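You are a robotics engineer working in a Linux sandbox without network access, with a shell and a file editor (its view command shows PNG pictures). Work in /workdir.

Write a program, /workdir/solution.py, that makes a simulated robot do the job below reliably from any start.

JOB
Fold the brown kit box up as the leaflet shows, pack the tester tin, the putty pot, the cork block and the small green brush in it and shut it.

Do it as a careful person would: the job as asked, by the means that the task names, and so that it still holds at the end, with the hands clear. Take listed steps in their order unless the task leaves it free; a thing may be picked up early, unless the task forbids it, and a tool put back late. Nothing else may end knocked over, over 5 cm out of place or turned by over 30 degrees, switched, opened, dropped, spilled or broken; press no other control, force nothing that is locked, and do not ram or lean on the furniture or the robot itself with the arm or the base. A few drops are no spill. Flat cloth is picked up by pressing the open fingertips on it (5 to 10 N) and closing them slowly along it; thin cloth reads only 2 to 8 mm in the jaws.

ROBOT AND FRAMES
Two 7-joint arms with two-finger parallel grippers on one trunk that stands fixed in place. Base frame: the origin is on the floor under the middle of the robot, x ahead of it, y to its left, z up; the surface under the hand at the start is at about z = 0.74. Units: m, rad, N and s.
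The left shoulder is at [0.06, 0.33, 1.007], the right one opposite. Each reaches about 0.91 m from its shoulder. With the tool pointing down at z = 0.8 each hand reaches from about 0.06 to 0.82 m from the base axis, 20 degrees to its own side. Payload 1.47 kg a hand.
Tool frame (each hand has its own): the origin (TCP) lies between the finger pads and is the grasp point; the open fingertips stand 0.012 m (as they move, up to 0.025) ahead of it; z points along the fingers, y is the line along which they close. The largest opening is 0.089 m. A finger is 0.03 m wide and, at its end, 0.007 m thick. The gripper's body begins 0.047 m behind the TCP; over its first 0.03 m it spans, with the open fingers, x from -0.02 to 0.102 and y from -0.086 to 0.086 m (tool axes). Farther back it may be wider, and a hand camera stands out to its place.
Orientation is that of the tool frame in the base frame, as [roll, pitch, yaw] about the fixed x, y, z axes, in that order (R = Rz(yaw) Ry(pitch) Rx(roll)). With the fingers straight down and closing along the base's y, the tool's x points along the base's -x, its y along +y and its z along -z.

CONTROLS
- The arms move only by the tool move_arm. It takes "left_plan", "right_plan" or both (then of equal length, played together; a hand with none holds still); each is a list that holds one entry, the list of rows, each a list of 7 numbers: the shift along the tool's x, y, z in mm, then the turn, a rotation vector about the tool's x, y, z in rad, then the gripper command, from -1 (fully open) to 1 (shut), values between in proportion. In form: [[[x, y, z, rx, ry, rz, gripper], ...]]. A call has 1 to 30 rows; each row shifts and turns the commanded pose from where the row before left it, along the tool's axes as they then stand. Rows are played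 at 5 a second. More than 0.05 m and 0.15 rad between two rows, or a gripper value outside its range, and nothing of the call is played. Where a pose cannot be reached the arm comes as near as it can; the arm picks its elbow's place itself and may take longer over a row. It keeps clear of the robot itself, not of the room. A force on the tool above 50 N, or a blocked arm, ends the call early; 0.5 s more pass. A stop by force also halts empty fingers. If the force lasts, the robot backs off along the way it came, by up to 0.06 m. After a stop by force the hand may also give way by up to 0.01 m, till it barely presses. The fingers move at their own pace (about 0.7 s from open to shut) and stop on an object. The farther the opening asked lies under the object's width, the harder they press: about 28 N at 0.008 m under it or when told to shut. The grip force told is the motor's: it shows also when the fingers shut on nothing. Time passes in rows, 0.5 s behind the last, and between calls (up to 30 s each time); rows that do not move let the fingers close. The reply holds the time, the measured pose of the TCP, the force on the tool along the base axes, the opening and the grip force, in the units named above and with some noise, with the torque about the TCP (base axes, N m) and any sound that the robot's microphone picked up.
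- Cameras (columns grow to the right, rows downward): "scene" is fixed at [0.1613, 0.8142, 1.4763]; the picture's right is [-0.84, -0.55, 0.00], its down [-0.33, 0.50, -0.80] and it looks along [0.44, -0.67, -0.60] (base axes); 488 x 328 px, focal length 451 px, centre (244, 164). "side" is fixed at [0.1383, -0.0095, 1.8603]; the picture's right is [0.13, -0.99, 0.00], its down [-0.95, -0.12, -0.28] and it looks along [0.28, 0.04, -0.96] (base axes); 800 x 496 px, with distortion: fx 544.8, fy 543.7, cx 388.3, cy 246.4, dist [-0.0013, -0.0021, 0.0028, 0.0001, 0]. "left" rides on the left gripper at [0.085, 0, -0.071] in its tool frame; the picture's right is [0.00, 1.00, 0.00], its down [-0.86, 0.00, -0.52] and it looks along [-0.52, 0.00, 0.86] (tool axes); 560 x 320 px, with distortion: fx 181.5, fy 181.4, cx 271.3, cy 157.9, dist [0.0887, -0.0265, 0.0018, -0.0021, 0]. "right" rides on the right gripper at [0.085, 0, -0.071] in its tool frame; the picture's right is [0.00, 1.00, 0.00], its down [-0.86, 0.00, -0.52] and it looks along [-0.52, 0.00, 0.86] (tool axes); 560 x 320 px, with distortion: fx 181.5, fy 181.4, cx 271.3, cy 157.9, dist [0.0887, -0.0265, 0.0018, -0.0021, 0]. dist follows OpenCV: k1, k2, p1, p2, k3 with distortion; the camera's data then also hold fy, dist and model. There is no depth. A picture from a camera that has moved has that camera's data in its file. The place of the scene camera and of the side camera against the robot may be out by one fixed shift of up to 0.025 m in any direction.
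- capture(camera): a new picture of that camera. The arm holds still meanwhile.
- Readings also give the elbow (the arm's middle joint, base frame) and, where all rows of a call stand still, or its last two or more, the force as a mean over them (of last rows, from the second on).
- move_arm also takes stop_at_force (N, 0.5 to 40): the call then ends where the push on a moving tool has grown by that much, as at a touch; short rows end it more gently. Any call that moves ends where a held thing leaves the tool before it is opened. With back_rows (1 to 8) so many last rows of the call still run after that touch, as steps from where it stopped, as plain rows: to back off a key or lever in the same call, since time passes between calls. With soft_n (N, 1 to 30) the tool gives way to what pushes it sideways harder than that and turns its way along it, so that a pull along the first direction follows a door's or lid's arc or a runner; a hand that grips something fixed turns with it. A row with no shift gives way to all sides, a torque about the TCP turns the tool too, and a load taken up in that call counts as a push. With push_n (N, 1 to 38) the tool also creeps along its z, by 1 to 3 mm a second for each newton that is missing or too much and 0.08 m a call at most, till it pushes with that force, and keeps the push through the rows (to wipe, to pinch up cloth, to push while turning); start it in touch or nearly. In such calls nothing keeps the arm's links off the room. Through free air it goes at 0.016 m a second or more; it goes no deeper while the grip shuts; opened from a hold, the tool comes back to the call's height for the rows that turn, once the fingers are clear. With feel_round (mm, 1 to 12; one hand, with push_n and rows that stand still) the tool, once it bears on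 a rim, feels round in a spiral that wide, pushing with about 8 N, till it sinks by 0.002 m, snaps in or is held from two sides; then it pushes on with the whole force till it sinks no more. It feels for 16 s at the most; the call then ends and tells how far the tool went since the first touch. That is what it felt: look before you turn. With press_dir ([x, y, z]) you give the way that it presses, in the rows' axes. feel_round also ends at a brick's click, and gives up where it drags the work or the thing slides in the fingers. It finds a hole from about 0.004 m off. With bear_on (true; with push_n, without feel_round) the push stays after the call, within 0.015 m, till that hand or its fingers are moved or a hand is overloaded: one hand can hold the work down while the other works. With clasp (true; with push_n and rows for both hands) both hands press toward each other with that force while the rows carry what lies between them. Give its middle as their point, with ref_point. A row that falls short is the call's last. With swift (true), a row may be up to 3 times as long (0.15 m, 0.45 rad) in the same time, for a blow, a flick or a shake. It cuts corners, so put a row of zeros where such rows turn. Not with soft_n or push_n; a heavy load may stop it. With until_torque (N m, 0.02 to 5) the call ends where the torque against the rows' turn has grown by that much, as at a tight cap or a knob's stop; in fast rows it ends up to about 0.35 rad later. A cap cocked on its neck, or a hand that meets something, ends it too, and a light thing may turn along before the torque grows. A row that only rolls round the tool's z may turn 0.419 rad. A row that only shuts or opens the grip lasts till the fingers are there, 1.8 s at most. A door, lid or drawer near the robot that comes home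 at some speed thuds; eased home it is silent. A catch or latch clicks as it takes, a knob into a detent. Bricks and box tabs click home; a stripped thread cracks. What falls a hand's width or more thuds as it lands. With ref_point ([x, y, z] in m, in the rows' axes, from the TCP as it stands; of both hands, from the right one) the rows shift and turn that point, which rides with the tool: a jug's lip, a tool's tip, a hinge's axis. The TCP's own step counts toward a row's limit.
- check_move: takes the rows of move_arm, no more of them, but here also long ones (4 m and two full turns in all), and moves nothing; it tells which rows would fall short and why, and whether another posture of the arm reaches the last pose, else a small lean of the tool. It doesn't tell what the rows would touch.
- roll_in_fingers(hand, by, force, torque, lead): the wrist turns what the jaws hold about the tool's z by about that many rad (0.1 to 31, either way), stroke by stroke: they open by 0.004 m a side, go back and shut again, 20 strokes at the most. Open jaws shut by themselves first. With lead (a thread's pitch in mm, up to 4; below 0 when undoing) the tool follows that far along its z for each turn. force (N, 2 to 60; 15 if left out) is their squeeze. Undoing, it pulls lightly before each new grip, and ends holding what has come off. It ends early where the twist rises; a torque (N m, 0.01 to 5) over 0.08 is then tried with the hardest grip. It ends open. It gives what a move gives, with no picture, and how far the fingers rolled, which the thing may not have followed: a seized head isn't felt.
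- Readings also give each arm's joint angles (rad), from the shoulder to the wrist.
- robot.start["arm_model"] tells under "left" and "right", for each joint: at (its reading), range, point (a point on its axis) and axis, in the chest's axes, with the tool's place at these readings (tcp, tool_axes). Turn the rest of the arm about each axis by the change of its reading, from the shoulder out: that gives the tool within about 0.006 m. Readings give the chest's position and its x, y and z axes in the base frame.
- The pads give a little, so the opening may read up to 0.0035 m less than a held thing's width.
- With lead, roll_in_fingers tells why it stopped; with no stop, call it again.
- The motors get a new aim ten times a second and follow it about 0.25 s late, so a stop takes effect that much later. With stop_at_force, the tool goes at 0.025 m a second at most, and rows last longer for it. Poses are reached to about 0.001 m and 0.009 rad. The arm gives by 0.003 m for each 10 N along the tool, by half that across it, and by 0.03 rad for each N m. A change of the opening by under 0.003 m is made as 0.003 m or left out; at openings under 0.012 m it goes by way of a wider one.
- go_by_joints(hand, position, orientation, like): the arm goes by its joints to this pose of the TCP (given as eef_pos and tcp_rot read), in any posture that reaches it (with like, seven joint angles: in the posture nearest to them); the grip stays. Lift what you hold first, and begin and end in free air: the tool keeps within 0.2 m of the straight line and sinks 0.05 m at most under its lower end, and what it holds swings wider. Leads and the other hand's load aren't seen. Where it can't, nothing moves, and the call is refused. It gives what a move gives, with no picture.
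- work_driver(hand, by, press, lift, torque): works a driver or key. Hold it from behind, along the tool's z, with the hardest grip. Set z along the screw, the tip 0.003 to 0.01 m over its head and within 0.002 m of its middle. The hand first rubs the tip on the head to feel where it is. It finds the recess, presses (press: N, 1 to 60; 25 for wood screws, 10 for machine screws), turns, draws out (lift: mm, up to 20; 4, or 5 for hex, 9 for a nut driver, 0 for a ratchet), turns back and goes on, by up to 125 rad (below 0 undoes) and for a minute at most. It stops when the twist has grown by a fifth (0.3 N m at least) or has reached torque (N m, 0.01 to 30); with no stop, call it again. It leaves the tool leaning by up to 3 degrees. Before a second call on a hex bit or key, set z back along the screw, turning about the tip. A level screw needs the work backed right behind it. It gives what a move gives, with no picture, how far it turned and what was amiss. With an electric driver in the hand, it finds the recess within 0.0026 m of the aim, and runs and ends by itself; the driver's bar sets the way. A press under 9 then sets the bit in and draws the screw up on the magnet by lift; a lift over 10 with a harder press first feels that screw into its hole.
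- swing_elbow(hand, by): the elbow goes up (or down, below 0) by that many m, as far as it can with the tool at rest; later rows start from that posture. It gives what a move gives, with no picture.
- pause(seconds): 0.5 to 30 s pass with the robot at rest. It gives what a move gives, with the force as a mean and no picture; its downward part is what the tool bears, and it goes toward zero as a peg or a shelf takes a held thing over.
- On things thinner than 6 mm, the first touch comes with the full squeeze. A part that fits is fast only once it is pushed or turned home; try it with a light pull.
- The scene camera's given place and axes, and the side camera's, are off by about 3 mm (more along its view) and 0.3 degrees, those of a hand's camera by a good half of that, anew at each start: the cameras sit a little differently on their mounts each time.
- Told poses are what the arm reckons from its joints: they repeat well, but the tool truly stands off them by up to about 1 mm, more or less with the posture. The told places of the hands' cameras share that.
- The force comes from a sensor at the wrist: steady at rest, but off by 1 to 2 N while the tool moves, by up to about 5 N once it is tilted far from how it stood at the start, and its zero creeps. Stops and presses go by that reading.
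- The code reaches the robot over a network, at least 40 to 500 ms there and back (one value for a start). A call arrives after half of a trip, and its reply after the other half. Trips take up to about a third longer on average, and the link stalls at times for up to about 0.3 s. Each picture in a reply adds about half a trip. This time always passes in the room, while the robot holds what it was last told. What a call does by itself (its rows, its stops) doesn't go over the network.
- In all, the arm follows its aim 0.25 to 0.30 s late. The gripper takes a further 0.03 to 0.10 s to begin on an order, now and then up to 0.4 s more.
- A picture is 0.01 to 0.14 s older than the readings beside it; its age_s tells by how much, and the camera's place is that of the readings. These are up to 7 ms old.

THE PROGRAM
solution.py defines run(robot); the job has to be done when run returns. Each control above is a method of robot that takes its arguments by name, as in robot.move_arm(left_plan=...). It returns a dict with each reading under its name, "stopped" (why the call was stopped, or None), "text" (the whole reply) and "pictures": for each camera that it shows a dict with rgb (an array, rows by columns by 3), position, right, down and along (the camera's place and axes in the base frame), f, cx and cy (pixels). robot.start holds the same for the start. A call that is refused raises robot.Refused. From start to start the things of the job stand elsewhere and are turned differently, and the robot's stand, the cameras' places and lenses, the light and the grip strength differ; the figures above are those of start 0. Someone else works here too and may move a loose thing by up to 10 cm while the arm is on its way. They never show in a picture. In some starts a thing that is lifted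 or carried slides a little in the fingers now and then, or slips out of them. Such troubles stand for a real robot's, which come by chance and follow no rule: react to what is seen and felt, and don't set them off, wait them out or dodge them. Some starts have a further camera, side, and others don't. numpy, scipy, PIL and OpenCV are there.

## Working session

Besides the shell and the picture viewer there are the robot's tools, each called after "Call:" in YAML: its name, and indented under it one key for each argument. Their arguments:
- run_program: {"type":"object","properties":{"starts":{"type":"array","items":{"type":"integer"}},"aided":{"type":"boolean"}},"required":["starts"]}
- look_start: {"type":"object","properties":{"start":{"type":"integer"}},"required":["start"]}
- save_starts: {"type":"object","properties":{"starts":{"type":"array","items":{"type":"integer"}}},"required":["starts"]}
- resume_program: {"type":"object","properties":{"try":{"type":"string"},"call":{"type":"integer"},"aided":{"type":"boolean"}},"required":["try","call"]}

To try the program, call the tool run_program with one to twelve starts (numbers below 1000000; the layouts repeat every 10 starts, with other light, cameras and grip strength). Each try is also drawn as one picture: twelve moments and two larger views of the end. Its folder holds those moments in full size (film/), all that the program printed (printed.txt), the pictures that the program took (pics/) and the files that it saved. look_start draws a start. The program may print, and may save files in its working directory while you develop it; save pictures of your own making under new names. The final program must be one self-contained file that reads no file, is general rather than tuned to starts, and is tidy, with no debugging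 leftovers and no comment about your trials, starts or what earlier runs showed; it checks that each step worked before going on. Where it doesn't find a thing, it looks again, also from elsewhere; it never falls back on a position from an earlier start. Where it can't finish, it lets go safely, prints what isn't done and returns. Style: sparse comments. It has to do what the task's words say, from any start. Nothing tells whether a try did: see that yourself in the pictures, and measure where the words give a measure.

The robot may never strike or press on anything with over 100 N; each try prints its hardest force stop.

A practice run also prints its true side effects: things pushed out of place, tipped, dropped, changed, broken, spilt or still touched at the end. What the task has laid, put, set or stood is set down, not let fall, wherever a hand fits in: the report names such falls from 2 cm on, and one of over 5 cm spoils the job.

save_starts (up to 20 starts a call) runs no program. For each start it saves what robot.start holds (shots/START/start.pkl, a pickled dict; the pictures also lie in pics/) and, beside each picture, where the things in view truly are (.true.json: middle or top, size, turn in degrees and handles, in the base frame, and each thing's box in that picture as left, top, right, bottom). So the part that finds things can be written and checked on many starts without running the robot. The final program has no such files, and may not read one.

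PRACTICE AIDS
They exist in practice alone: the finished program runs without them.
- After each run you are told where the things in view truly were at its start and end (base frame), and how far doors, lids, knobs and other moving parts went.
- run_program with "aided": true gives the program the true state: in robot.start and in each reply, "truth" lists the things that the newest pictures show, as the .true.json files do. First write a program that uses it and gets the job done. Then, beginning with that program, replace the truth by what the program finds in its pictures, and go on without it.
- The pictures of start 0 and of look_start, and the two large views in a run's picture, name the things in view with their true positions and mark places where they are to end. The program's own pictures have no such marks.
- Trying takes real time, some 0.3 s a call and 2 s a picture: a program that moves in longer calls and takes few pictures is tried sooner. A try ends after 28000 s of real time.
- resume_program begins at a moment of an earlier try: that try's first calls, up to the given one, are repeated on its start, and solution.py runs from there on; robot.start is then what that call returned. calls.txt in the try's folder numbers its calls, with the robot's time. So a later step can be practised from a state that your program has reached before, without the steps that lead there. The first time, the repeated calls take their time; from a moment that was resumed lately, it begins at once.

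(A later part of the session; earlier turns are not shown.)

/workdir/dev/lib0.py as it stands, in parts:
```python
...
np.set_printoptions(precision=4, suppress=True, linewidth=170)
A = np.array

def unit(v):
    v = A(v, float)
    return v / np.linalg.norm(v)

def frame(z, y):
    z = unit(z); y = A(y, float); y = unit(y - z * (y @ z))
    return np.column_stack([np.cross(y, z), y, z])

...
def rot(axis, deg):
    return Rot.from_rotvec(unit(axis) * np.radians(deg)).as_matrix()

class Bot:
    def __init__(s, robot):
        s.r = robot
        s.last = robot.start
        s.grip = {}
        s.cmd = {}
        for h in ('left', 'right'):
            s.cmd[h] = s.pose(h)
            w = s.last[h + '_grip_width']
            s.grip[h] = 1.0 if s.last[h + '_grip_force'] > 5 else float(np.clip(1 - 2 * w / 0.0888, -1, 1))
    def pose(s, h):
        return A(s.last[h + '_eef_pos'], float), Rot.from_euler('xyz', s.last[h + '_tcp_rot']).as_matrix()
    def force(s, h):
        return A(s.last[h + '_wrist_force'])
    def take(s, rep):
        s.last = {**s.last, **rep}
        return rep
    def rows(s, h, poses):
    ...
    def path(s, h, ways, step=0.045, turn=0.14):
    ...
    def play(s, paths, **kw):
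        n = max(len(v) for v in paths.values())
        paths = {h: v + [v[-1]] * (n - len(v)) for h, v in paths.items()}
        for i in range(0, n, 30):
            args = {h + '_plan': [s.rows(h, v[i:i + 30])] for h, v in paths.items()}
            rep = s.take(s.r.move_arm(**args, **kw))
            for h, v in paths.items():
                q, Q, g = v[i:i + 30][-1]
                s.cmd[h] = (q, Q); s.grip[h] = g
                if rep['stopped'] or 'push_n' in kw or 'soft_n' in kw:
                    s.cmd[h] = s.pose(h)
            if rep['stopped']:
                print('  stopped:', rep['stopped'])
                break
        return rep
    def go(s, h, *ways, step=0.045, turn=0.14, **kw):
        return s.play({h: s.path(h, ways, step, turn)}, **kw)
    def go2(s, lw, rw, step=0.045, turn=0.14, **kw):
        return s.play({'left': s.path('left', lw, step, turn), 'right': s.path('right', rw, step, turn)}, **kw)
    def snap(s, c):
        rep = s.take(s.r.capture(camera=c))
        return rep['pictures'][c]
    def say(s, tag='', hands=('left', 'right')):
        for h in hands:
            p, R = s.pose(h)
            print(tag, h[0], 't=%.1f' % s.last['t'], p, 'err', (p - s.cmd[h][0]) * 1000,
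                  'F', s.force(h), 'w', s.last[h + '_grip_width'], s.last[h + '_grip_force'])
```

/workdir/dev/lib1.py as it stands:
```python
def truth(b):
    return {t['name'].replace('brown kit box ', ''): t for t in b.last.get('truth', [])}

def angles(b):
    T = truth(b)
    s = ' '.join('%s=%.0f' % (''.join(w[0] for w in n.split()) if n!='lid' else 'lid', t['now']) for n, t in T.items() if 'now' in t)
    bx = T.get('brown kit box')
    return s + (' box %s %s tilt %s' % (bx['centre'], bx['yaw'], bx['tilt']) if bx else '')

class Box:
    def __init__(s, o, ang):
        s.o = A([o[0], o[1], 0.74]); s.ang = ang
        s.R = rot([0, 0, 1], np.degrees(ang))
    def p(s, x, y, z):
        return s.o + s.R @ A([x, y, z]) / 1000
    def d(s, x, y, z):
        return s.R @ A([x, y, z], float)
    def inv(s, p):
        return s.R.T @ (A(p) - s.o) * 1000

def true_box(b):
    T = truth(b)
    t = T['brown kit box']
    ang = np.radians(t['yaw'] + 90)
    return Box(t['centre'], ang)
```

```bash
cd /workdir; cat > dev/mont.py <<'EOF'
import sys, glob, cv2, numpy as np, os
# mont.py RUN [filter] [cols] [width] [from] [to]
run=sorted(glob.glob('/workdir/runs/%03d_*'%int(sys.argv[1])))[0]
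flt=sys.argv[2] if len(sys.argv)>2 else ''
cols=int(sys.argv[3]) if len(sys.argv)>3 else 3
W=int(sys.argv[4]) if len(sys.argv)>4 else 560
fs=[f for f in sorted(glob.glob(run+'/pics/*.png'),key=lambda f:int(os.path.basename(f).split('_')[0])) if any(k in os.path.basename(f) for k in flt.split(',')) and not os.path.basename(f).startswith('000')]
a=int(sys.argv[5]) if len(sys.argv)>5 else 0
b=int(sys.argv[6]) if len(sys.argv)>6 else None
fs=fs[a:b]
H=int(W*0.6)
ims=[]
for f in fs:
    im=cv2.imread(f); k=min(W/im.shape[1],H/im.shape[0])
    im=(255*(im/255.)**0.75).astype(np.uint8)
    im=cv2.resize(im,None,fx=k,fy=k,interpolation=cv2.INTER_CUBIC)
    c=np.zeros((H,W,3),np.uint8); c[:im.shape[0],:im.shape[1]]=im[:H,:W]
    cv2.putText(c,os.path.basename(f)[:-4],(4,16),0,.55,(0,255,255),2); ims.append(c)
while len(ims)%cols: ims.append(ims[0]*0)
cv2.imwrite('/workdir/tmp/m.png',np.vstack([np.hstack(ims[i:i+cols]) for i in range(0,len(ims),cols)]))
print(len(fs))
EOF
python3 dev/mont.py 4 left 2 900
```

```text
6
```

View /workdir/tmp/m.png

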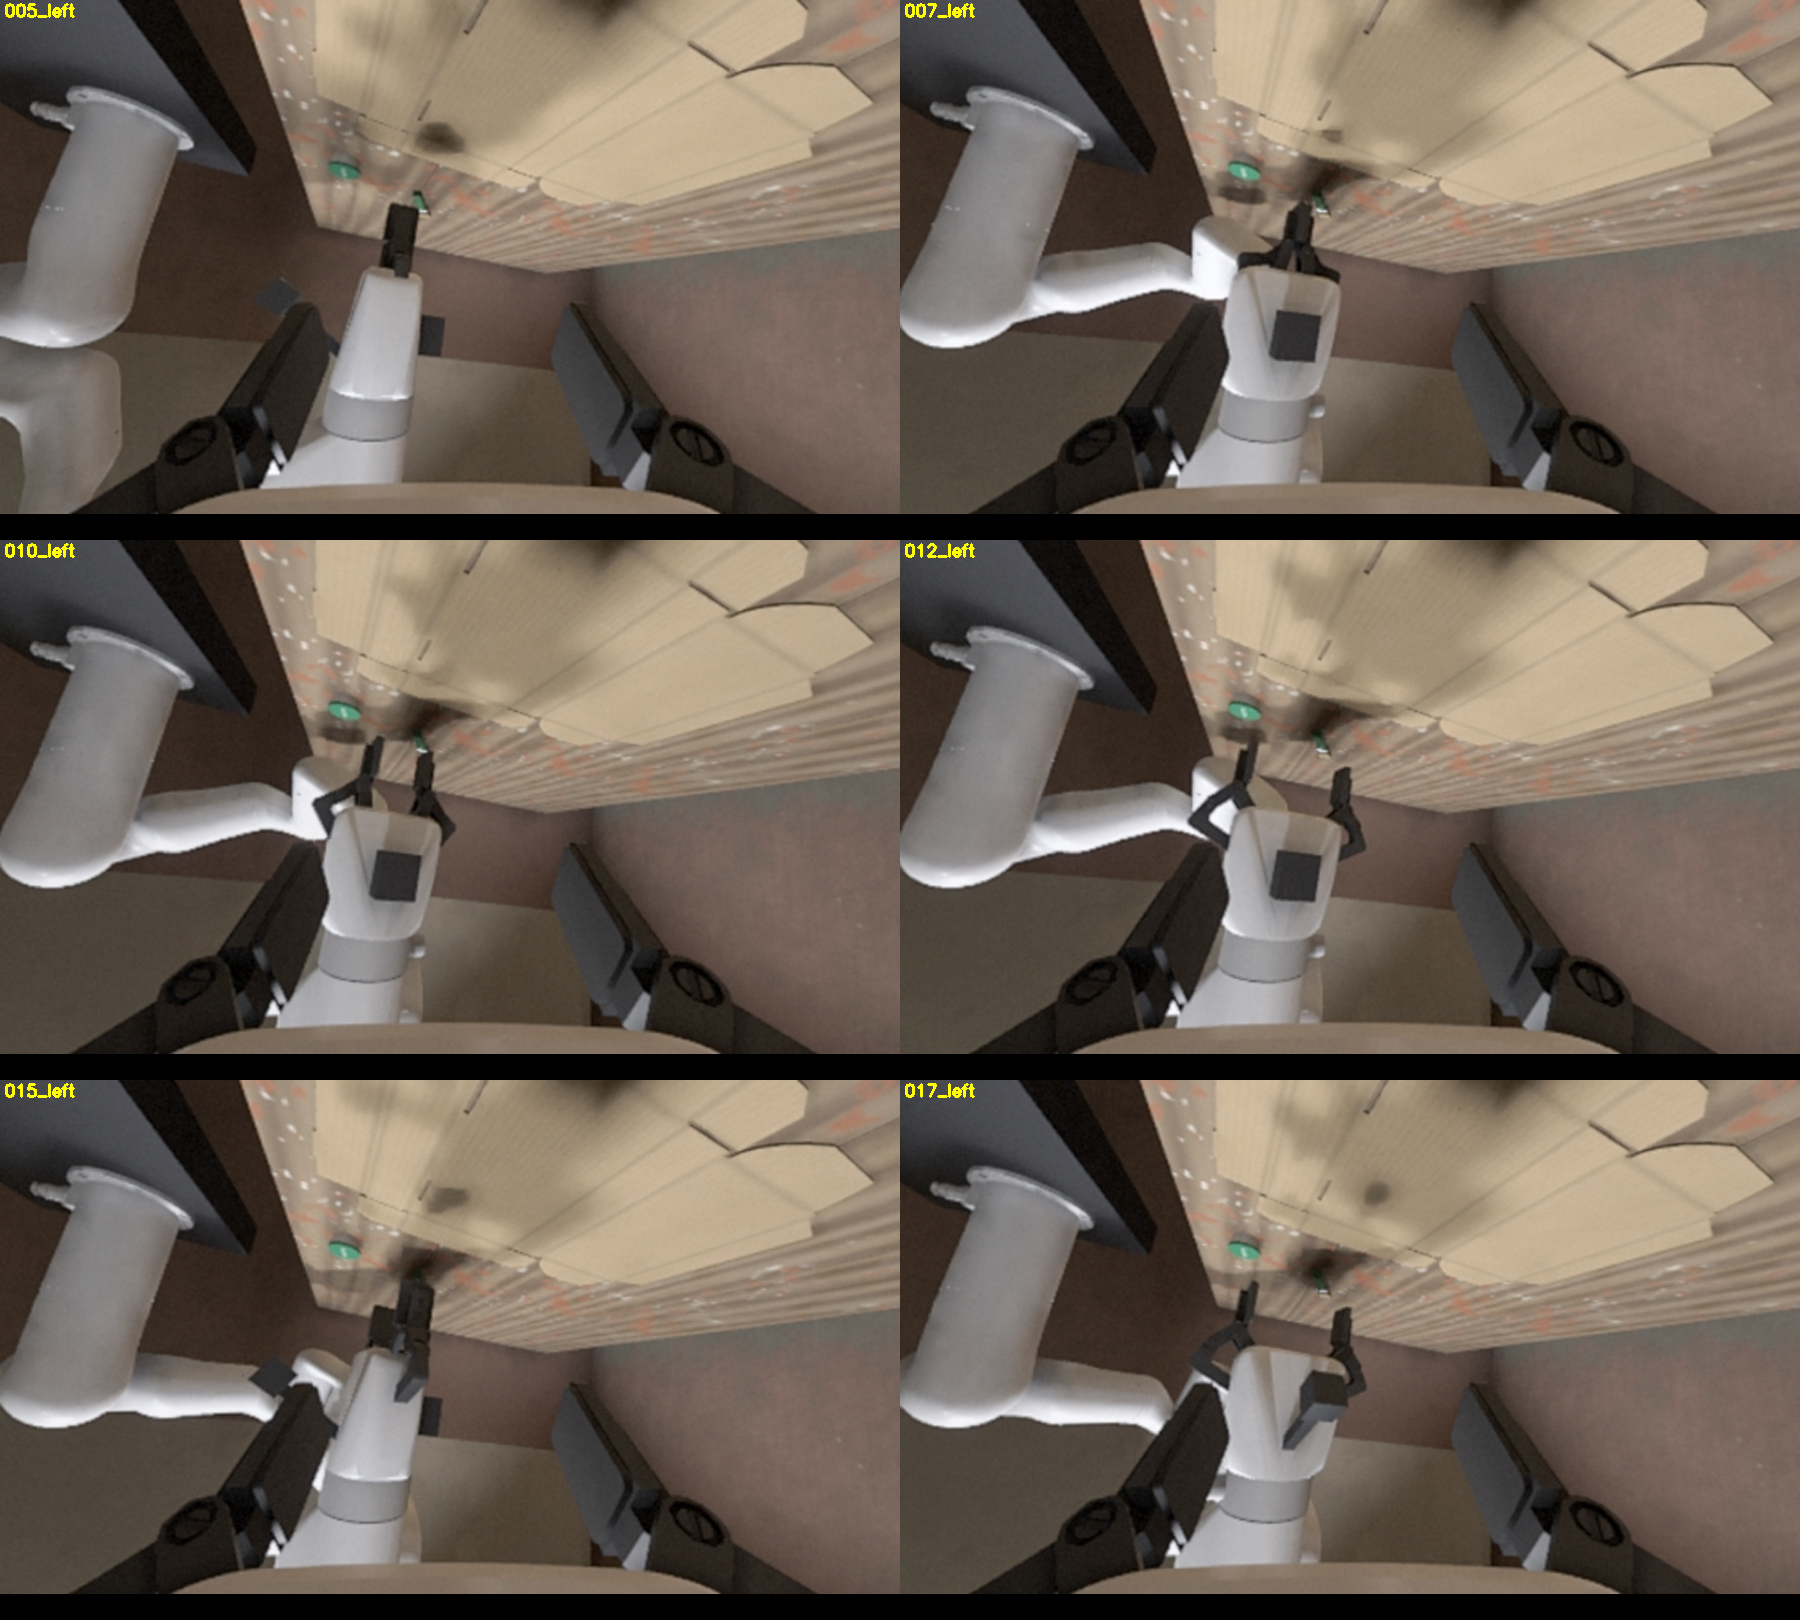

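```bash
cd /workdir; cat > dev/e4.py <<'EOF'
def run(robot):
    b = Bot(robot)
    B = true_box(b)
    D = frame([0,0,-1], B.d(0,1,0))
    T = 24.4
    b.go2([(B.p(0,70,120), D, 1)], [(B.p(0,-185,120), D, 1)])
    b.go2([(B.p(0,70,32), D, 1)], [(B.p(0,-175,32), D, 1)])
    r = b.go('left', (B.p(0,70,15),), step=0.003, stop_at_force=4); b.say('base', ['left'])
    r = b.go('left', (None,), (None,), (None,), (None,), (None,), push_n=20, bear_on=True); b.say('bear', ['left'])
    r = b.go('right', (B.p(0,-175,15),), step=0.003, stop_at_force=4); b.say('table', ['right'])
    z0 = B.inv(b.pose('right')[0])[2] + 0.4
    b.go('right', (B.p(0,-175,z0),))
    r = b.go('right', (B.p(0,-150,z0),), step=0.002, stop_at_force=4); b.say('edge', ['right']); print(r['text'])
    y0 = B.inv(b.pose('right')[0])[1]
    print('edge at', y0, angles(b))
    for dy in (1, 2):
        b.go('right', (B.p(0,y0+dy,z0),), (None,), (None,)); b.say('push %s' % dy); print(angles(b))
    for dz in (2, 4, 7, 10, 15, 20):
        y = y0 + 2 + 49 - np.sqrt(49**2 - dz**2)
        b.go('right', (B.p(0,y,z0+dz),), (None,), (None,)); b.say('lift %s' % dz, ['right']); print(angles(b))
    b.snap('scene'); b.snap('right')
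    for dy in (10, 20, 30, 40, 49, 55, 60):
        b.go('right', (B.p(0,y0+dy,z0+20),), (None,), (None,)); b.say('fold %s' % dy, ['right']); print(angles(b), b.last['right_mean force'])
    b.snap('scene'); b.snap('right')
    for dy in (55, 50, 45, 40, 30, 20, 0):
        b.go('right', (B.p(0,y0+dy,z0+20),), (None,), (None,)); b.say('back %s' % dy, ['right']); print(angles(b), b.last['right_mean force'])
    for i in range(3):
        b.take(robot.pause(seconds=5)); print(angles(b))
    b.snap('scene'); b.snap('right')
EOF
cat dev/lib0.py dev/lib1.py dev/e4.py > solution.py
```

```text
(no output)
```

Call:
run_program:
  starts: [0]
  aided: true

```text
start 0: the program ran to its end; ended at 58 s after 38 calls; force stops 0; side effects: kit box is still touched; picture: runs/005_start0/film.png
truly, at the start (base frame, m): brown kit box middle [0.499, -0.045, 0.741], turned -94.0 degrees; tester tin middle [0.402, 0.176, 0.751], turned 90.0 degrees; brown kit box inside top [0.5, -0.045, 0.743], turned -94.0 degrees; putty pot middle [0.344, -0.274, 0.751], turned 96.0 degrees; cork block middle [0.491, 0.198, 0.75], turned 76.0 degrees; small green brush middle [0.494, -0.371, 0.748], turned -67.0 degrees; brown kit box right side middle [0.489, -0.176, 0.741], turned to 0.0 degrees (shut 90.0, open 0.0); brown kit box right front ear middle [0.387, -0.168, 0.741], turned to -0.0 degrees (shut 90.0, open 0.0); brown kit box right back ear middle [0.589, -0.183, 0.741], turned to 0.0 degrees (shut 90.0, open 0.0); brown kit box left front ear middle [0.406, 0.093, 0.741], turned to -0.0 degrees (shut 90.0, open 0.0); brown kit box right lid wing middle [0.69, -0.18, 0.741], turned to 0.0 degrees (shut 90.0, open 0.0); brown kit box front wall middle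 [0.398, -0.038, 0.741], turned to -0.0 degrees (shut 90.0, open 0.0); brown kit box back wall middle [0.6, -0.053, 0.741], turned to -0.0 degrees (shut 90.0, open 0.0); brown kit box wall top middle [0.37, -0.036, 0.741], turned to -0.0 degrees (shut 90.0, open 0.0); brown kit box left side middle [0.508, 0.086, 0.741], turned to 0.0 degrees (shut 90.0, open 0.0); brown kit box inner wall middle [0.343, -0.034, 0.741], turned to -0.0 degrees (shut 90.0, open 0.0)
truly, at the end (base frame, m): brown kit box middle [0.501, -0.047, 0.741], turned -94.0 degrees; tester tin middle [0.402, 0.176, 0.751], turned 90.0 degrees; brown kit box inside top [0.503, -0.047, 0.743], turned -94.0 degrees; putty pot middle [0.344, -0.274, 0.751], turned 96.0 degrees; cork block middle [0.491, 0.198, 0.75], turned 76.0 degrees; small green brush middle [0.494, -0.371, 0.748], turned -67.0 degrees; brown kit box right side middle [0.491, -0.178, 0.742], turned to 0.0 degrees (shut 90.0, open 0.0); brown kit box left side middle [0.511, 0.084, 0.742], turned to 0.0 degrees (shut 90.0, open 0.0); brown kit box right back ear middle [0.592, -0.185, 0.742], turned to 0.0 degrees (shut 90.0, open 0.0); brown kit box right front ear middle [0.389, -0.17, 0.742], turned to 0.0 degrees (shut 90.0, open 0.0); brown kit box left back ear middle [0.611, 0.076, 0.742], turned to 0.0 degrees (shut 90.0, open 0.0); brown kit box left front ear middle [0.409, 0.091, 0.742], turned to 0.0 degrees (shut 90.0, open 0.0); brown kit box back wall middle [0.602, -0.055, 0.742], turned to 0.0 degrees (shut 90.0, open 0.0); brown kit box front wall middle [0.4, -0.04, 0.742], turned to 0.0 degrees (shut 90.0, open 0.0); brown kit box wall top middle [0.372, -0.037, 0.742], turned to -0.0 degrees (shut 90.0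, open 0.0); brown kit box inner wall middle [0.345, -0.035, 0.742], turned to -0.0 degrees (shut 90.0, open 0.0)
truly, parts that move: brown kit box right side turns from 90 (shut) to 0 (open) degrees: 0 at the start, 0 to 0 on the way, 0 at the end; brown kit box right front ear turns from 90 (shut) to 0 (open) degrees: -0 at the start, -0 to -0 on the way, 0 at the end; brown kit box right back ear turns from 90 (shut) to 0 (open) degrees: 0 at the start, 0 to 0 on the way, 0 at the end; brown kit box left front ear turns from 90 (shut) to 0 (open) degrees: -0 at the start, -0 to -0 on the way, 0 at the end; brown kit box right lid wing turns from 90 (shut) to 0 (open) degrees: 0 at the start, 0 to 0 on the way, 0 at the end; brown kit box front wall turns from 90 (shut) to 0 (open) degrees: -0 at the start, -0 to -0 on the way, 0 at the end; brown kit box back wall turns from 90 (shut) to 0 (open) degrees: -0 at the start, -0 to -0 on the way, 0 at the end; brown kit box wall top turns from 90 (shut) to 0 (open) degrees: -0 at the start, -0 to -0 on the way, -0 at the end
0.15, 0.23]
fold 49 r t=28.7 [ 0.4908 -0.1657  0.7843] err [ 0.2134 -0.3828 -0.2   ] F [-0.4  0.   0.1] w 0.0 22.5
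rs=0 ls=0 rbe=0 rfe=0 lbe=0 lfe=0 bw=0 fw=0 wt=-0 iw=-0 box [0.501, -0.047, 0.741] -94.0 tilt 0 [-0.12, -0.01, -0.02]
fold 55 r t=30.0 [ 0.4915 -0.1598  0.7847] err [ 0.4949 -0.4682  0.2   ] F [-0.3 -0.2  0.3] w 0.0 22.8
rs=0 ls=0 rbe=0 rfe=0 lbe=0 lfe=0 bw=0 fw=0 wt=-0 iw=-0 box [0.501, -0.047, 0.741] -94.0 tilt 0 [-0.14, -0.04, 0.15]
fold 60 r t=31.3 [ 0.4914 -0.1548  0.7848] err [ 0.0461 -0.456   0.3   ] F [-0.1 -0.1  0.3] w 0.0 23.0
rs=0 ls=0 rbe=0 rfe=0 lbe=0 lfe=0 bw=0 fw=0 wt=-0 iw=-0 box [0.501, -0.047, 0.741] -94.0 tilt 0 [-0.17, -0.03, 0.21]
back 55 r t=33.1 [ 0.4913 -0.1594  0.7843] err [ 0.2949 -0.0682 -0.2   ] F [-0.3 -0.1  0. ] w 0.0 22.9
rs=0 ls=0 rbe=0 rfe=0 lbe=0 lfe=0 bw=0 fw=0 wt=-0 iw=-0 box [0.501, -0.047, 0.741] -94.0 tilt 0 [-0.27, -0.08, -0.04]
back 50 r t=34.4 [ 0.4907 -0.1647  0.7847] err [ 0.0436 -0.3804  0.2   ] F [-0.2  0.1 -0.1] w 0.0 22.4
rs=0 ls=0 rfe=0 rbe=0 lbe=0 lfe=0 bw=0 fw=0 wt=-0 iw=-0 box [0.501, -0.047, 0.741] -94.0 tilt 0 [-0.15, 0.11, 0.14]
back 45 r t=35.7 [ 0.4908 -0.1695  0.785 ] err [ 0.4924 -0.1926  0.5   ] F [-0.2 -0.2  0. ] w 0.0 22.5
rs=0 ls=0 rbe=0 rfe=0 lbe=0 lfe=0 bw=0 fw=0 wt=-0 iw=-0 box [0.501, -0.047, 0.741] -94.0 tilt 0 [-0.17, -0.07, -0.01]
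back 40 r t=37.0 [ 0.4902 -0.1748  0.7852] err [ 0.2412 -0.5048  0.7   ] F [-0.3  0.   0.1] w 0.0 23.0
rs=0 ls=0 rbe=0 rfe=0 lbe=0 lfe=0 bw=0 fw=0 wt=-0 iw=-0 box [0.501, -0.047, 0.741] -94.0 tilt 0 [-0.28, -0.07, 0.26]
back 30 r t=38.3 [ 0.4891 -0.1841  0.7845] err [-0.1612  0.1709  0.    ] F [-0.3  0.1  0. ] w 0.0 23.0
rs=0 ls=0 rfe=0 rbe=0 lbe=0 lfe=0 bw=0 fw=0 wt=-0 iw=-0 box [0.501, -0.047, 0.741] -94.0 tilt 0 [-0.09, -0.03, 0.14]
back 20 r t=39.6 [ 0.489  -0.1944  0.785 ] err [ 0.4363 -0.1535  0.5   ] F [-0.1  0.   0. ] w 0.0 22.3
rs=0 ls=0 rbe=0 rfe=0 lbe=0 lfe=0 bw=0 fw=0 wt=-0 iw=-0 box [0.501, -0.047, 0.741] -94.0 tilt 0 [-0.06, -0.05, 0.23]
back 0 r t=40.9 [ 0.4873 -0.2146  0.7847] err [ 0.1315 -0.4022  0.2   ] F [-0.1  0.1  0.1] w 0.0 22.0
rs=0 ls=0 rbe=0 rfe=0 lbe=0 lfe=0 bw=0 fw=0 wt=-0 iw=-0 box [0.501, -0.047, 0.741] -94.0 tilt 0 [-0.2, -0.14, 0.17]
rs=0 ls=0 rbe=0 rfe=0 lbe=0 lfe=0 bw=0 fw=0 wt=-0 iw=-0 box [0.501, -0.047, 0.741] -94.0 tilt 0
rs=0 ls=0 rbe=0 rfe=0 lbe=0 lfe=0 bw=0 fw=0 wt=-0 iw=-0 box [0.501, -0.047, 0.741] -94.0 tilt 0
rs=0 ls=0 rbe=0 rfe=0 lbe=0 lfe=0 bw=0 fw=0 wt=-0 iw=-0 box [0.501, -0.047, 0.741] -94.0 tilt 0
```

```bash
cd /workdir; cut -c1-200 runs/005*/printed.txt | grep -v '^left_\|^right_\|^chest'; python3 dev/mont.py 5 '' 2 800
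```

```text
  stopped: stopped in row 5 (left hand): the force on the tool changed by as much as was asked; the commanded pose now lies on the row's line, as far along as the tool got
base l t=5.4 [0.5053 0.0247 0.7669] err [0. 0. 0.] F [ 0.  -0.2  0.6] w 0.0 21.8
bear l t=7.1 [0.5059 0.0242 0.7664] err [0. 0. 0.] F [-6.6  4.9 20.6] w 0.0 22.5
  stopped: stopped in row 5 (right hand): the force on the tool changed by as much as was asked; the commanded pose now lies on the row's line, as far along as the tool got
table r t=8.7 [ 0.4858 -0.2192  0.7641] err [0. 0. 0.] F [-0.1  0.   0.1] w 0.0 22.7
  stopped: stopped in row 5 (right hand): the force on the tool changed by as much as was asked; the commanded pose now lies on the row's line, as far along as the tool got
edge r t=11.3 [ 0.4872 -0.2142  0.7645] err [0. 0. 0.] F [-0.3 -0.1  0.1] w 0.0 22.3
t: 11.3
right joints allow a turn about the tool's z of: [5.585, -1.047]
stopped in row 5 (right hand): the force on the tool changed by as much as was asked; the commanded pose now lies on the row's line, as far along as the tool got
edge at -169.61096369414298 rs=0 ls=0 rbe=0 rfe=0 lbe=0 lfe=0 bw=0 fw=0 wt=-0 iw=-0 box [0.5, -0.046, 0.741] -94.0 tilt 0
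push 1 l t=12.6 [0.5063 0.024  0.7664] err [ 0.4 -0.2  0. ] F [-5.8  4.5 20.1] w 0.0 22.0
push 1 r t=12.6 [ 0.4875 -0.2136  0.7646] err [ 0.2617 -0.3998  0.1   ] F [-0.2  0.   0.2] w 0.0 22.7
rs=0 ls=0 rbe=0 rfe=0 lbe=0 lfe=0 bw=0 fw=0 wt=-0 iw=-0 box [0.5, -0.046, 0.741] -94.0 tilt 0
push 2 l t=13.9 [0.5063 0.0239 0.7664] err [ 0.4 -0.3  0. ] F [-5.7  4.3 20.1] w 0.0 22.0
push 2 r t=13.9 [ 0.4874 -0.212   0.765 ] err [0.0919 0.2027 0.5   ] F [-0.4  0.1  0.2] w 0.0 22.3
rs=0 ls=0 rbe=0 rfe=0 lbe=0 lfe=0 bw=0 fw=0 wt=-0 iw=-0 box [0.5, -0.046, 0.741] -94.0 tilt 0
lift 2 r t=15.2 [ 0.4881 -0.2123  0.7665] err [ 0.7891 -0.1381  0.    ] F [-0.3  0.2  0.2] w 0.0 22.9
rs=0 ls=0 rbe=0 rfe=0 lbe=0 lfe=0 bw=0 fw=0 wt=-0 iw=-0 box [0.5, -0.046, 0.741] -94.0 tilt 0
lift 4 r t=16.5 [ 0.4877 -0.2124  0.7682] err [ 0.3805 -0.3605 -0.3   ] F [-0.2  0.3  0.1] w 0.0 22.4
rs=0 ls=0 rbe=0 rfe=0 lbe=0 lfe=0 bw=0 fw=0 wt=-0 iw=-0 box [0.5, -0.046, 0.741] -94.0 tilt 0
lift 7 r t=17.8 [ 0.4879 -0.2117  0.7719] err [0.5569 0.0013 0.4   ] F [-0.1 -0.2  0. ] w 0.0 22.6
rs=0 ls=0 rbe=0 rfe=0 lbe=0 lfe=0 bw=0 fw=0 wt=-0 iw=-0 box [0.5, -0.046, 0.741] -94.0 tilt 0
lift 10 r t=19.1 [ 0.4872 -0.2118  0.7748] err [-0.18   -0.6261  0.3   ] F [-0.4 -0.2  0. ] w 0.0 22.7
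rs=0 ls=0 rbe=0 rfe=0 lbe=0 lfe=0 bw=0 fw=0 wt=-0 iw=-0 box [0.5, -0.046, 0.741] -94.0 tilt 0
lift 15 r t=20.4 [ 0.4882 -0.2104  0.7798] err [ 0.7279 -0.544   0.3   ] F [-0.3  0.1 -0.2] w 0.0 22.9
rs=0 ls=0 rbe=0 rfe=0 lbe=0 lfe=0 bw=0 fw=0 wt=-0 iw=-0 box [0.5, -0.046, 0.741] -94.0 tilt 0
lift 20 r t=21.7 [ 0.488  -0.2087  0.7847] err [ 0.3943 -0.7544  0.2   ] F [-0.2  0.1  0. ] w 0.0 23.0
rs=0 ls=0 rbe=0 rfe=0 lbe=0 lfe=0 bw=0 fw=0 wt=-0 iw=-0 box [0.5, -0.047, 0.741] -94.0 tilt 0
fold 10 r t=23.4 [ 0.4883 -0.2042  0.7845] err [0.4339 0.0222 0.    ] F [-0.2  0.   0. ] w 0.0 23.0
rs=0 ls=0 rbe=0 rfe=0 lbe=0 lfe=0 bw=0 fw=0 wt=-0 iw=-0 box [0.5, -0.047, 0.741] -94.0 tilt 0 [-0.11, 0.05, 0.21]
fold 20 r t=24.8 [ 0.4894 -0.1948  0.785 ] err [ 0.8363 -0.5535  0.5   ] F [ 0.  -0.2  0.5] w 0.0 22.0
rs=0 ls=0 rbe=0 rfe=0 lbe=0 lfe=0 bw=0 fw=0 wt=-0 iw=-0 box [0.5, -0.047, 0.741] -94.0 tilt 0 [-0.06, -0.07, 0.34]
fold 30 r t=26.1 [ 0.4894 -0.1845  0.7846] err [ 0.1388 -0.2291  0.1   ] F [-0.3  0.1  0.1] w 0.0 22.8
rs=0 ls=0 rbe=0 rfe=0 lbe=0 lfe=0 bw=0 fw=0 wt=-0 iw=-0 box [0.5, -0.047, 0.741] -94.0 tilt 0 [-0.27, 0.06, 0.17]
fold 40 r t=27.4 [ 0.4907 -0.1747  0.7848] err [ 0.7412 -0.4048  0.3   ] F [-0.1  0.1  0.3] w 0.0 22.5
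rs=0 ls=0 rbe=0 rfe=0 lbe=0 lfe=0 bw=0 fw=0 wt=-0 iw=-0 box [0.5, -0.047, 0.741] -94.0 tilt 0 [0.01, 0.15, 0.23]
fold 49 r t=28.7 [ 0.4908 -0.1657  0.7843] err [ 0.2134 -0.3828 -0.2   ] F [-0.4  0.   0.1] w 0.0 22.5
rs=0 ls=0 rbe=0 rfe=0 lbe=0 lfe=0 bw=0 fw=0 wt=-0 iw=-0 box [0.501, -0.047, 0.741] -94.0 tilt 0 [-0.12, -0.01, -0.02]
fold 55 r t=30.0 [ 0.4915 -0.1598  0.7847] err [ 0.4949 -0.4682  0.2   ] F [-0.3 -0.2  0.3] w 0.0 22.8
rs=0 ls=0 rbe=0 rfe=0 lbe=0 lfe=0 bw=0 fw=0 wt=-0 iw=-0 box [0.501, -0.047, 0.741] -94.0 tilt 0 [-0.14, -0.04, 0.15]
fold 60 r t=31.3 [ 0.4914 -0.1548  0.7848] err [ 0.0461 -0.456   0.3   ] F [-0.1 -0.1  0.3] w 0.0 23.0
rs=0 ls=0 rbe=0 rfe=0 lbe=0 lfe=0 bw=0 fw=0 wt=-0 iw=-0 box [0.501, -0.047, 0.741] -94.0 tilt 0 [-0.17, -0.03, 0.21]
back 55 r t=33.1 [ 0.4913 -0.1594  0.7843] err [ 0.2949 -0.0682 -0.2   ] F [-0.3 -0.1  0. ] w 0.0 22.9
rs=0 ls=0 rbe=0 rfe=0 lbe=0 lfe=0 bw=0 fw=0 wt=-0 iw=-0 box [0.501, -0.047, 0.741] -94.0 tilt 0 [-0.27, -0.08, -0.04]
back 50 r t=34.4 [ 0.4907 -0.1647  0.7847] err [ 0.0436 -0.3804  0.2   ] F [-0.2  0.1 -0.1] w 0.0 22.4
rs=0 ls=0 rfe=0 rbe=0 lbe=0 lfe=0 bw=0 fw=0 wt=-0 iw=-0 box [0.501, -0.047, 0.741] -94.0 tilt 0 [-0.15, 0.11, 0.14]
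back 45 r t=35.7 [ 0.4908 -0.1695  0.785 ] err [ 0.4924 -0.1926  0.5   ] F [-0.2 -0.2  0. ] w 0.0 22.5
rs=0 ls=0 rbe=0 rfe=0 lbe=0 lfe=0 bw=0 fw=0 wt=-0 iw=-0 box [0.501, -0.047, 0.741] -94.0 tilt 0 [-0.17, -0.07, -0.01]
back 40 r t=37.0 [ 0.4902 -0.1748  0.7852] err [ 0.2412 -0.5048  0.7   ] F [-0.3  0.   0.1] w 0.0 23.0
rs=0 ls=0 rbe=0 rfe=0 lbe=0 lfe=0 bw=0 fw=0 wt=-0 iw=-0 box [0.501, -0.047, 0.741] -94.0 tilt 0 [-0.28, -0.07, 0.26]
back 30 r t=38.3 [ 0.4891 -0.1841  0.7845] err [-0.1612  0.1709  0.    ] F [-0.3  0.1  0. ] w 0.0 23.0
rs=0 ls=0 rfe=0 rbe=0 lbe=0 lfe=0 bw=0 fw=0 wt=-0 iw=-0 box [0.501, -0.047, 0.741] -94.0 tilt 0 [-0.09, -0.03, 0.14]
back 20 r t=39.6 [ 0.489  -0.1944  0.785 ] err [ 0.4363 -0.1535  0.5   ] F [-0.1  0.   0. ] w 0.0 22.3
rs=0 ls=0 rbe=0 rfe=0 lbe=0 lfe=0 bw=0 fw=0 wt=-0 iw=-0 box [0.501, -0.047, 0.741] -94.0 tilt 0 [-0.06, -0.05, 0.23]
back 0 r t=40.9 [ 0.4873 -0.2146  0.7847] err [ 0.1315 -0.4022  0.2   ] F [-0.1  0.1  0.1] w 0.0 22.0
rs=0 ls=0 rbe=0 rfe=0 lbe=0 lfe=0 bw=0 fw=0 wt=-0 iw=-0 box [0.501, -0.047, 0.741] -94.0 tilt 0 [-0.2, -0.14, 0.17]
rs=0 ls=0 rbe=0 rfe=0 lbe=0 lfe=0 bw=0 fw=0 wt=-0 iw=-0 box [0.501, -0.047, 0.741] -94.0 tilt 0
rs=0 ls=0 rbe=0 rfe=0 lbe=0 lfe=0 bw=0 fw=0 wt=-0 iw=-0 box [0.501, -0.047, 0.741] -94.0 tilt 0
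rs=0 ls=0 rbe=0 rfe=0 lbe=0 lfe=0 bw=0 fw=0 wt=-0 iw=-0 box [0.501, -0.047, 0.741] -94.0 tilt 0
6
```

```bash
cd /workdir; python3 - <<'EOF'
s=open('dev/lib0.py').read()
s=s.replace("A = np.array\n","""A = np.array
_LOG = open('log.txt', 'w')
def print(*a):
    _LOG.write(' '.join(str(x) for x in a) + '\\n'); _LOG.flush()
""")
s=s.replace("print('  stopped:', rep['stopped'])","print('  stopped:', rep['stopped'][:70])")
open('dev/lib0.py','w').write(s)
s=open('dev/lib1.py').read()
s+='''
def note(b, B, tag, hands=('right',), only=None):
    out = '%-10s' % tag
    for h in hands:
        f = b.last.get(h + '_mean force', b.force(h)) if (h + '_mean force') in b.rep else b.force(h)
        out += ' %s %s F%s' % (h[0], np.round(B.inv(b.pose(h)[0]), 1), np.round(B.R.T @ A(f), 1))
    T = truth(b)
    for n, t in sorted(T.items()):
        k = ''.join(w[0] for w in n.split()) if n != 'lid' else 'lid'
        if 'now' in t and (abs(t['now']) > 0.6) and (only is None or k in only):
            out += ' %s=%.0f' % (k, t['now'])
    bx = T.get('brown kit box')
    if bx:
        out += ' box%s %.0f t%s' % (np.round(B.inv(bx['centre'])), bx['yaw'] + 90 - np.degrees(B.ang), bx['tilt'])
    snd = [l for l in b.rep['text'].split('\\n') if 'sound' in l or 'heard' in l or 'click' in l]
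    print(out, *snd)
'''
open('dev/lib1.py','w').write(s)
s=open('dev/lib0.py').read()
s=s.replace("        s.last = {**s.last, **rep}\n","        s.last = {**s.last, **rep}; s.rep = rep\n").replace("        s.last = robot.start\n","        s.last = s.rep = robot.start\n")
open('dev/lib0.py','w').write(s)
EOF
cat > dev/e4.py <<'EOF'
def run(robot):
    b = Bot(robot)
    B = true_box(b)
    D = frame([0,0,-1], B.d(0,1,0))
    T = 24.4
    S = ((None,), (None,))
    b.go2([(B.p(0,70,120), D, 1)], [(B.p(0,-185,120), D, 1)])
    b.go2([(B.p(0,70,32), D, 1)], [(B.p(0,-175,32), D, 1)])
    r = b.go('left', (B.p(0,70,15),), step=0.003, stop_at_force=4)
    r = b.go('left', (None,), (None,), (None,), (None,), (None,), push_n=20, bear_on=True); note(b, B, 'bear', ['left'])
    z0 = 24.6
    b.go('right', (B.p(0,-172,z0),), *S); note(b, B, 'low')
    for y in (-167, -165, -164, -163, -162, -161):
        b.go('right', (B.p(0,y,z0),), *S); note(b, B, 'push %s' % y, ['right', 'left'])
    y0 = -163
    for dz in (2, 4, 7, 10, 15, 20):
        y = y0 + 2 + 49 - np.sqrt(49**2 - dz**2)
        b.go('right', (B.p(0,y,z0+dz),), *S); note(b, B, 'lift %s' % dz)
    b.snap('scene'); b.snap('right')
    for dy in (10, 20, 30, 40, 49, 55, 60):
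        b.go('right', (B.p(0,y0+dy,z0+20),), *S); note(b, B, 'fold %s' % dy)
    b.snap('scene'); b.snap('right')
    for dy in (55, 50, 45, 40, 30, 20, 0):
        b.go('right', (B.p(0,y0+dy,z0+20),), *S); note(b, B, 'back %s' % dy)
    for i in range(3):
        b.take(robot.pause(seconds=5)); note(b, B, 'wait')
    b.snap('scene'); b.snap('right')
EOF
cat dev/lib0.py dev/lib1.py dev/e4.py > solution.py
```

```text
(no output)
```

Call:
run_program:
  starts: [0]
  aided: true

```text
start 0: the program ran to its end; ended at 61 s after 40 calls; force stops 0; side effects: kit box is still touched; picture: runs/006_start0/film.png
truly, at the start (base frame, m): brown kit box middle [0.499, -0.045, 0.741], turned -94.0 degrees; tester tin middle [0.402, 0.176, 0.751], turned 90.0 degrees; brown kit box inside top [0.5, -0.045, 0.743], turned -94.0 degrees; putty pot middle [0.344, -0.274, 0.751], turned 96.0 degrees; cork block middle [0.491, 0.198, 0.75], turned 76.0 degrees; small green brush middle [0.494, -0.371, 0.748], turned -67.0 degrees; brown kit box right side middle [0.489, -0.176, 0.741], turned to 0.0 degrees (shut 90.0, open 0.0); brown kit box right front ear middle [0.387, -0.168, 0.741], turned to -0.0 degrees (shut 90.0, open 0.0); brown kit box right back ear middle [0.589, -0.183, 0.741], turned to 0.0 degrees (shut 90.0, open 0.0); brown kit box left front ear middle [0.406, 0.093, 0.741], turned to -0.0 degrees (shut 90.0, open 0.0); brown kit box right lid wing middle [0.69, -0.18, 0.741], turned to 0.0 degrees (shut 90.0, open 0.0); brown kit box front wall middle [0.398, -0.038, 0.741], turned to -0.0 degrees (shut 90.0, open 0.0); brown kit box back wall middle [0.6, -0.053, 0.741], turned to -0.0 degrees (shut 90.0, open 0.0);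 brown kit box wall top middle [0.37, -0.036, 0.741], turned to -0.0 degrees (shut 90.0, open 0.0); brown kit box left side middle [0.508, 0.086, 0.741], turned to 0.0 degrees (shut 90.0, open 0.0); brown kit box inner wall middle [0.343, -0.034, 0.741], turned to -0.0 degrees (shut 90.0, open 0.0)
truly, at the end (base frame, m): brown kit box middle [0.501, -0.047, 0.741], turned -94.0 degrees; tester tin middle [0.402, 0.176, 0.751], turned 90.0 degrees; brown kit box inside top [0.503, -0.047, 0.743], turned -94.0 degrees; putty pot middle [0.344, -0.274, 0.751], turned 96.0 degrees; cork block middle [0.491, 0.198, 0.75], turned 76.0 degrees; small green brush middle [0.494, -0.371, 0.748], turned -67.0 degrees; brown kit box right side middle [0.491, -0.178, 0.742], turned to 0.6 degrees (shut 90.0, open 0.0); brown kit box left side middle [0.511, 0.084, 0.742], turned to 0.0 degrees (shut 90.0, open 0.0); brown kit box right front ear middle [0.389, -0.17, 0.742], turned to -0.0 degrees (shut 90.0, open 0.0); brown kit box right back ear middle [0.592, -0.185, 0.742], turned to 0.0 degrees (shut 90.0, open 0.0); brown kit box left back ear middle [0.611, 0.076, 0.742], turned to 0.0 degrees (shut 90.0, open 0.0); brown kit box left front ear middle [0.409, 0.091, 0.742], turned to -0.0 degrees (shut 90.0, open 0.0); brown kit box back wall middle [0.602, -0.055, 0.741], turned to 0.0 degrees (shut 90.0, open 0.0); brown kit box front wall middle [0.4, -0.039, 0.742], turned to 0.0 degrees (shut 90.0, open 0.0); brown kit box wall top middle [0.372, -0.037, 0.742], turned to -0.0 degrees (shut 90.0, open 0.0); brown kit box inner wall middle [0.345, -0.035, 0.742], turned to -0.0 degrees (shut 90.0, open 0.0)
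truly, parts that move: brown kit box right side turns from 90 (shut) to 0 (open) degrees: 0 at the start, 0 to 3.8 on the way, 0.6 at the end; brown kit box right front ear turns from 90 (shut) to 0 (open) degrees: -0 at the start, -0 to -0 on the way, -0 at the end; brown kit box right back ear turns from 90 (shut) to 0 (open) degrees: 0 at the start, 0 to 0 on the way, 0 at the end; brown kit box left front ear turns from 90 (shut) to 0 (open) degrees: -0 at the start, -0 to -0 on the way, -0 at the end; brown kit box right lid wing turns from 90 (shut) to 0 (open) degrees: 0 at the start, 0 to 0 on the way, 0 at the end; brown kit box front wall turns from 90 (shut) to 0 (open) degrees: -0 at the start, -0 to -0 on the way, 0 at the end; brown kit box back wall turns from 90 (shut) to 0 (open) degrees: -0 at the start, -0 to -0 on the way, 0 at the end; brown kit box wall top turns from 90 (shut) to 0 (open) degrees: -0 at the start, -0 to -0 on the way, -0 at the end
```

```bash
cd /workdir; ls runs/006*; cat runs/006*/log.txt; python3 dev/mont.py 6 '' 2 700
```

```text
calls.txt
film
film.png
log.txt
pics
printed.txt
solution.py
  stopped: stopped in row 5 (left hand): the force on the tool changed by as much
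bear       l [ 1.8 69.8 26.5] F[-5.7  3.6 16.8] box[ 0. -1.  1.] 0 t0
low        r [  -0.8 -171.8   24.3] F[-0.1  0.1 -0.1] box[ 1. -1.  1.] 0 t0
push -167  r [  -0.9 -167.    24.4] F[-0.  -0.2  0.5] l [ 2.3 69.5 26.5] F[-6.6  4.3 20.4] box[ 1. -1.  1.] 0 t0
push -165  r [  -0.4 -164.7   24.4] F[-0.2  0.1  0.1] l [ 2.3 69.5 26.5] F[-6.4  4.3 20.3] box[ 1. -1.  1.] 0 t0
push -164  r [  -0.2 -164.    24.3] F[-0.3  0.1  0.2] l [ 2.4 69.4 26.5] F[-6.2  4.1 20.2] box[ 1. -1.  1.] 0 t0
push -163  r [  -0.1 -163.2   24.4] F[-0.1 -0.   0.4] l [ 2.5 69.4 26.5] F[-6.1  4.  20.1] box[ 1. -1.  1.] 0 t0
push -162  r [  -0.5 -162.4   24.4] F[-0.3 -2.   0.2] l [ 2.5 69.3 26.5] F[-5.9  4.  20. ] box[ 1. -1.  1.] 0 t0
push -161  r [  -0.4 -162.3   24.4] F[-0.1 -3.2  0.1] l [ 2.6 69.3 26.5] F[-5.9  4.  20. ] box[ 1. -1.  1.] 0 t0
lift 2     r [  -0.4 -162.3   26.1] F[-0.1 -2.9 -0. ] rs=2 box[ 1. -1.  1.] 0 t0
lift 4     r [  -0.3 -162.4   27.7] F[-0.  -2.6 -0.8] rs=4 box[ 1. -1.  1.] 0 t0
lift 7     r [  -0.7 -160.    31.5] F[-0.2 -0.5 -0. ] box[ 1. -1.  1.] 0 t0
lift 10    r [  -0.1 -160.3   34.2] F[-0.2 -0.   0.2] box[ 1. -1.  1.] 0 t0
lift 15    r [  -0.9 -158.6   39.2] F[-0.2  0.2  0.2] box[ 1. -1.  1.] 0 t0
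lift 20    r [  -0.7 -156.4   44.4] F[-0.3  0.1  0.1] box[ 1. -1.  1.] 0 t0
fold 10    r [  -0.5 -153.5   44.5] F[-0.3 -0.1  0.1] box[ 1. -1.  1.] 0 t0
fold 20    r [  -0.  -142.9   44.1] F[-0.1  0.2  0.2] box[ 1. -1.  1.] 0 t0
fold 30    r [  -0.4 -133.2   44.6] F[-0.2  0.1 -0.1] box[ 1. -1.  1.] 0 t0
fold 40    r [  -0.8 -123.4   44.6] F[-0.1  0.1  0.1] box[ 1. -2.  1.] 0 t0
fold 49    r [  -0.7 -114.    44.1] F[-0.3 -0.  -0. ] box[ 1. -2.  1.] 0 t0
fold 55    r [  -0.6 -108.2   44.1] F[-0.2 -0.   0.1] box[ 1. -2.  1.] 0 t0
fold 60    r [  -0.9 -102.9   44.3] F[-0.2  0.   0.1] box[ 1. -2.  1.] 0 t0
back 55    r [  -0.9 -107.8   43.7] F[-0.2  0.   0.2] box[ 2. -2.  1.] 0 t0
back 50    r [  -0.8 -112.9   44.2] F[-0.3 -0.1  0.2] box[ 2. -2.  1.] 0 t0
back 45    r [  -0.6 -118.2   44.4] F[-0.1  0.   0.1] box[ 2. -2.  1.] 0 t0
back 40    r [  -0.7 -123.1   44.8] F[-0.1  0.   0.2] box[ 2. -2.  1.] 0 t0
back 30    r [  -0.5 -133.2   44.3] F[-0.2 -0.1  0.2] box[ 2. -2.  1.] 0 t0
back 20    r [  -0.9 -142.9   43.8] F[-0.2 -0.   0.2] box[ 2. -2.  1.] 0 t0
back 0     r [  -0.5 -162.9   44.4] F[-0.3 -0.1  0.2] box[ 2. -2.  1.] 0 t0
wait       r [  -0.4 -162.8   44.4] F[-0.2  0.1  0.1] box[ 2. -2.  1.] 0 t0
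wait       r [  -0.4 -162.8   44.4] F[-0.1  0.1 -0. ] box[ 2. -2.  1.] 0 t0
wait       r [  -0.4 -162.8   44.4] F[-0.1  0.  -0.1] box[ 2. -2.  1.] 0 t0
6
```

```bash
cd /workdir; cat > dev/e4.py <<'EOF'
def run(robot):
    b = Bot(robot)
    B = true_box(b)
    D = frame([0,0,-1], B.d(0,1,0))
    S = ((None,), (None,))
    R = rot(B.d(1,0,0), 10) @ D
    tip = A([0, -0.0444, 0.012])
    def at(y, z): return B.p(0, y, z) - R @ tip
    def tipnote(tag):
        p, Q = b.pose('right'); note(b, B, tag + ' tip%s' % np.round(B.inv(p + Q @ tip), 1))
    b.go('right', (at(-172, 20), R, -1), *S); tipnote('up')
    b.go('right', (at(-168, -5),), step=0.002, stop_at_force=4); tipnote('table')
    p, Q = b.pose('right'); z0 = B.inv(p + Q @ tip)[2] + 0.3
    for y in (-160, -157, -155, -154, -153, -152):
        b.go('right', (at(y,z0),), *S); tipnote('push %s' % y)
    y0 = -155.5
    for dz in (2, 4, 7, 10, 15, 20):
        y = y0 + 3.5 + 49 - np.sqrt(49**2 - dz**2)
        b.go('right', (at(y,z0+dz),), *S); tipnote('lift %s' % dz)
    b.snap('scene'); b.snap('right')
    for dy in (15, 20, 30, 40, 45, 50):
        b.go('right', (at(y0+dy,z0+20),), *S); tipnote('fold %s' % dy)
    b.snap('scene'); b.snap('right')
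    for dy in (45, 42, 39, 36, 33, 30, 20, 10):
        b.go('right', (at(y0+dy,z0+20),), *S); tipnote('back %s' % dy)
    for i in range(3):
        b.take(robot.pause(seconds=5)); note(b, B, 'wait')
    b.snap('scene'); b.snap('right')
EOF
cat dev/lib0.py dev/lib1.py dev/e4.py > solution.py; head -5 runs/006*/calls.txt
```

```text
1 2.7 s move_arm
2 3.8 s move_arm
3 5.4 s move_arm
4 7.1 s move_arm
5 8.4 s move_arm
```

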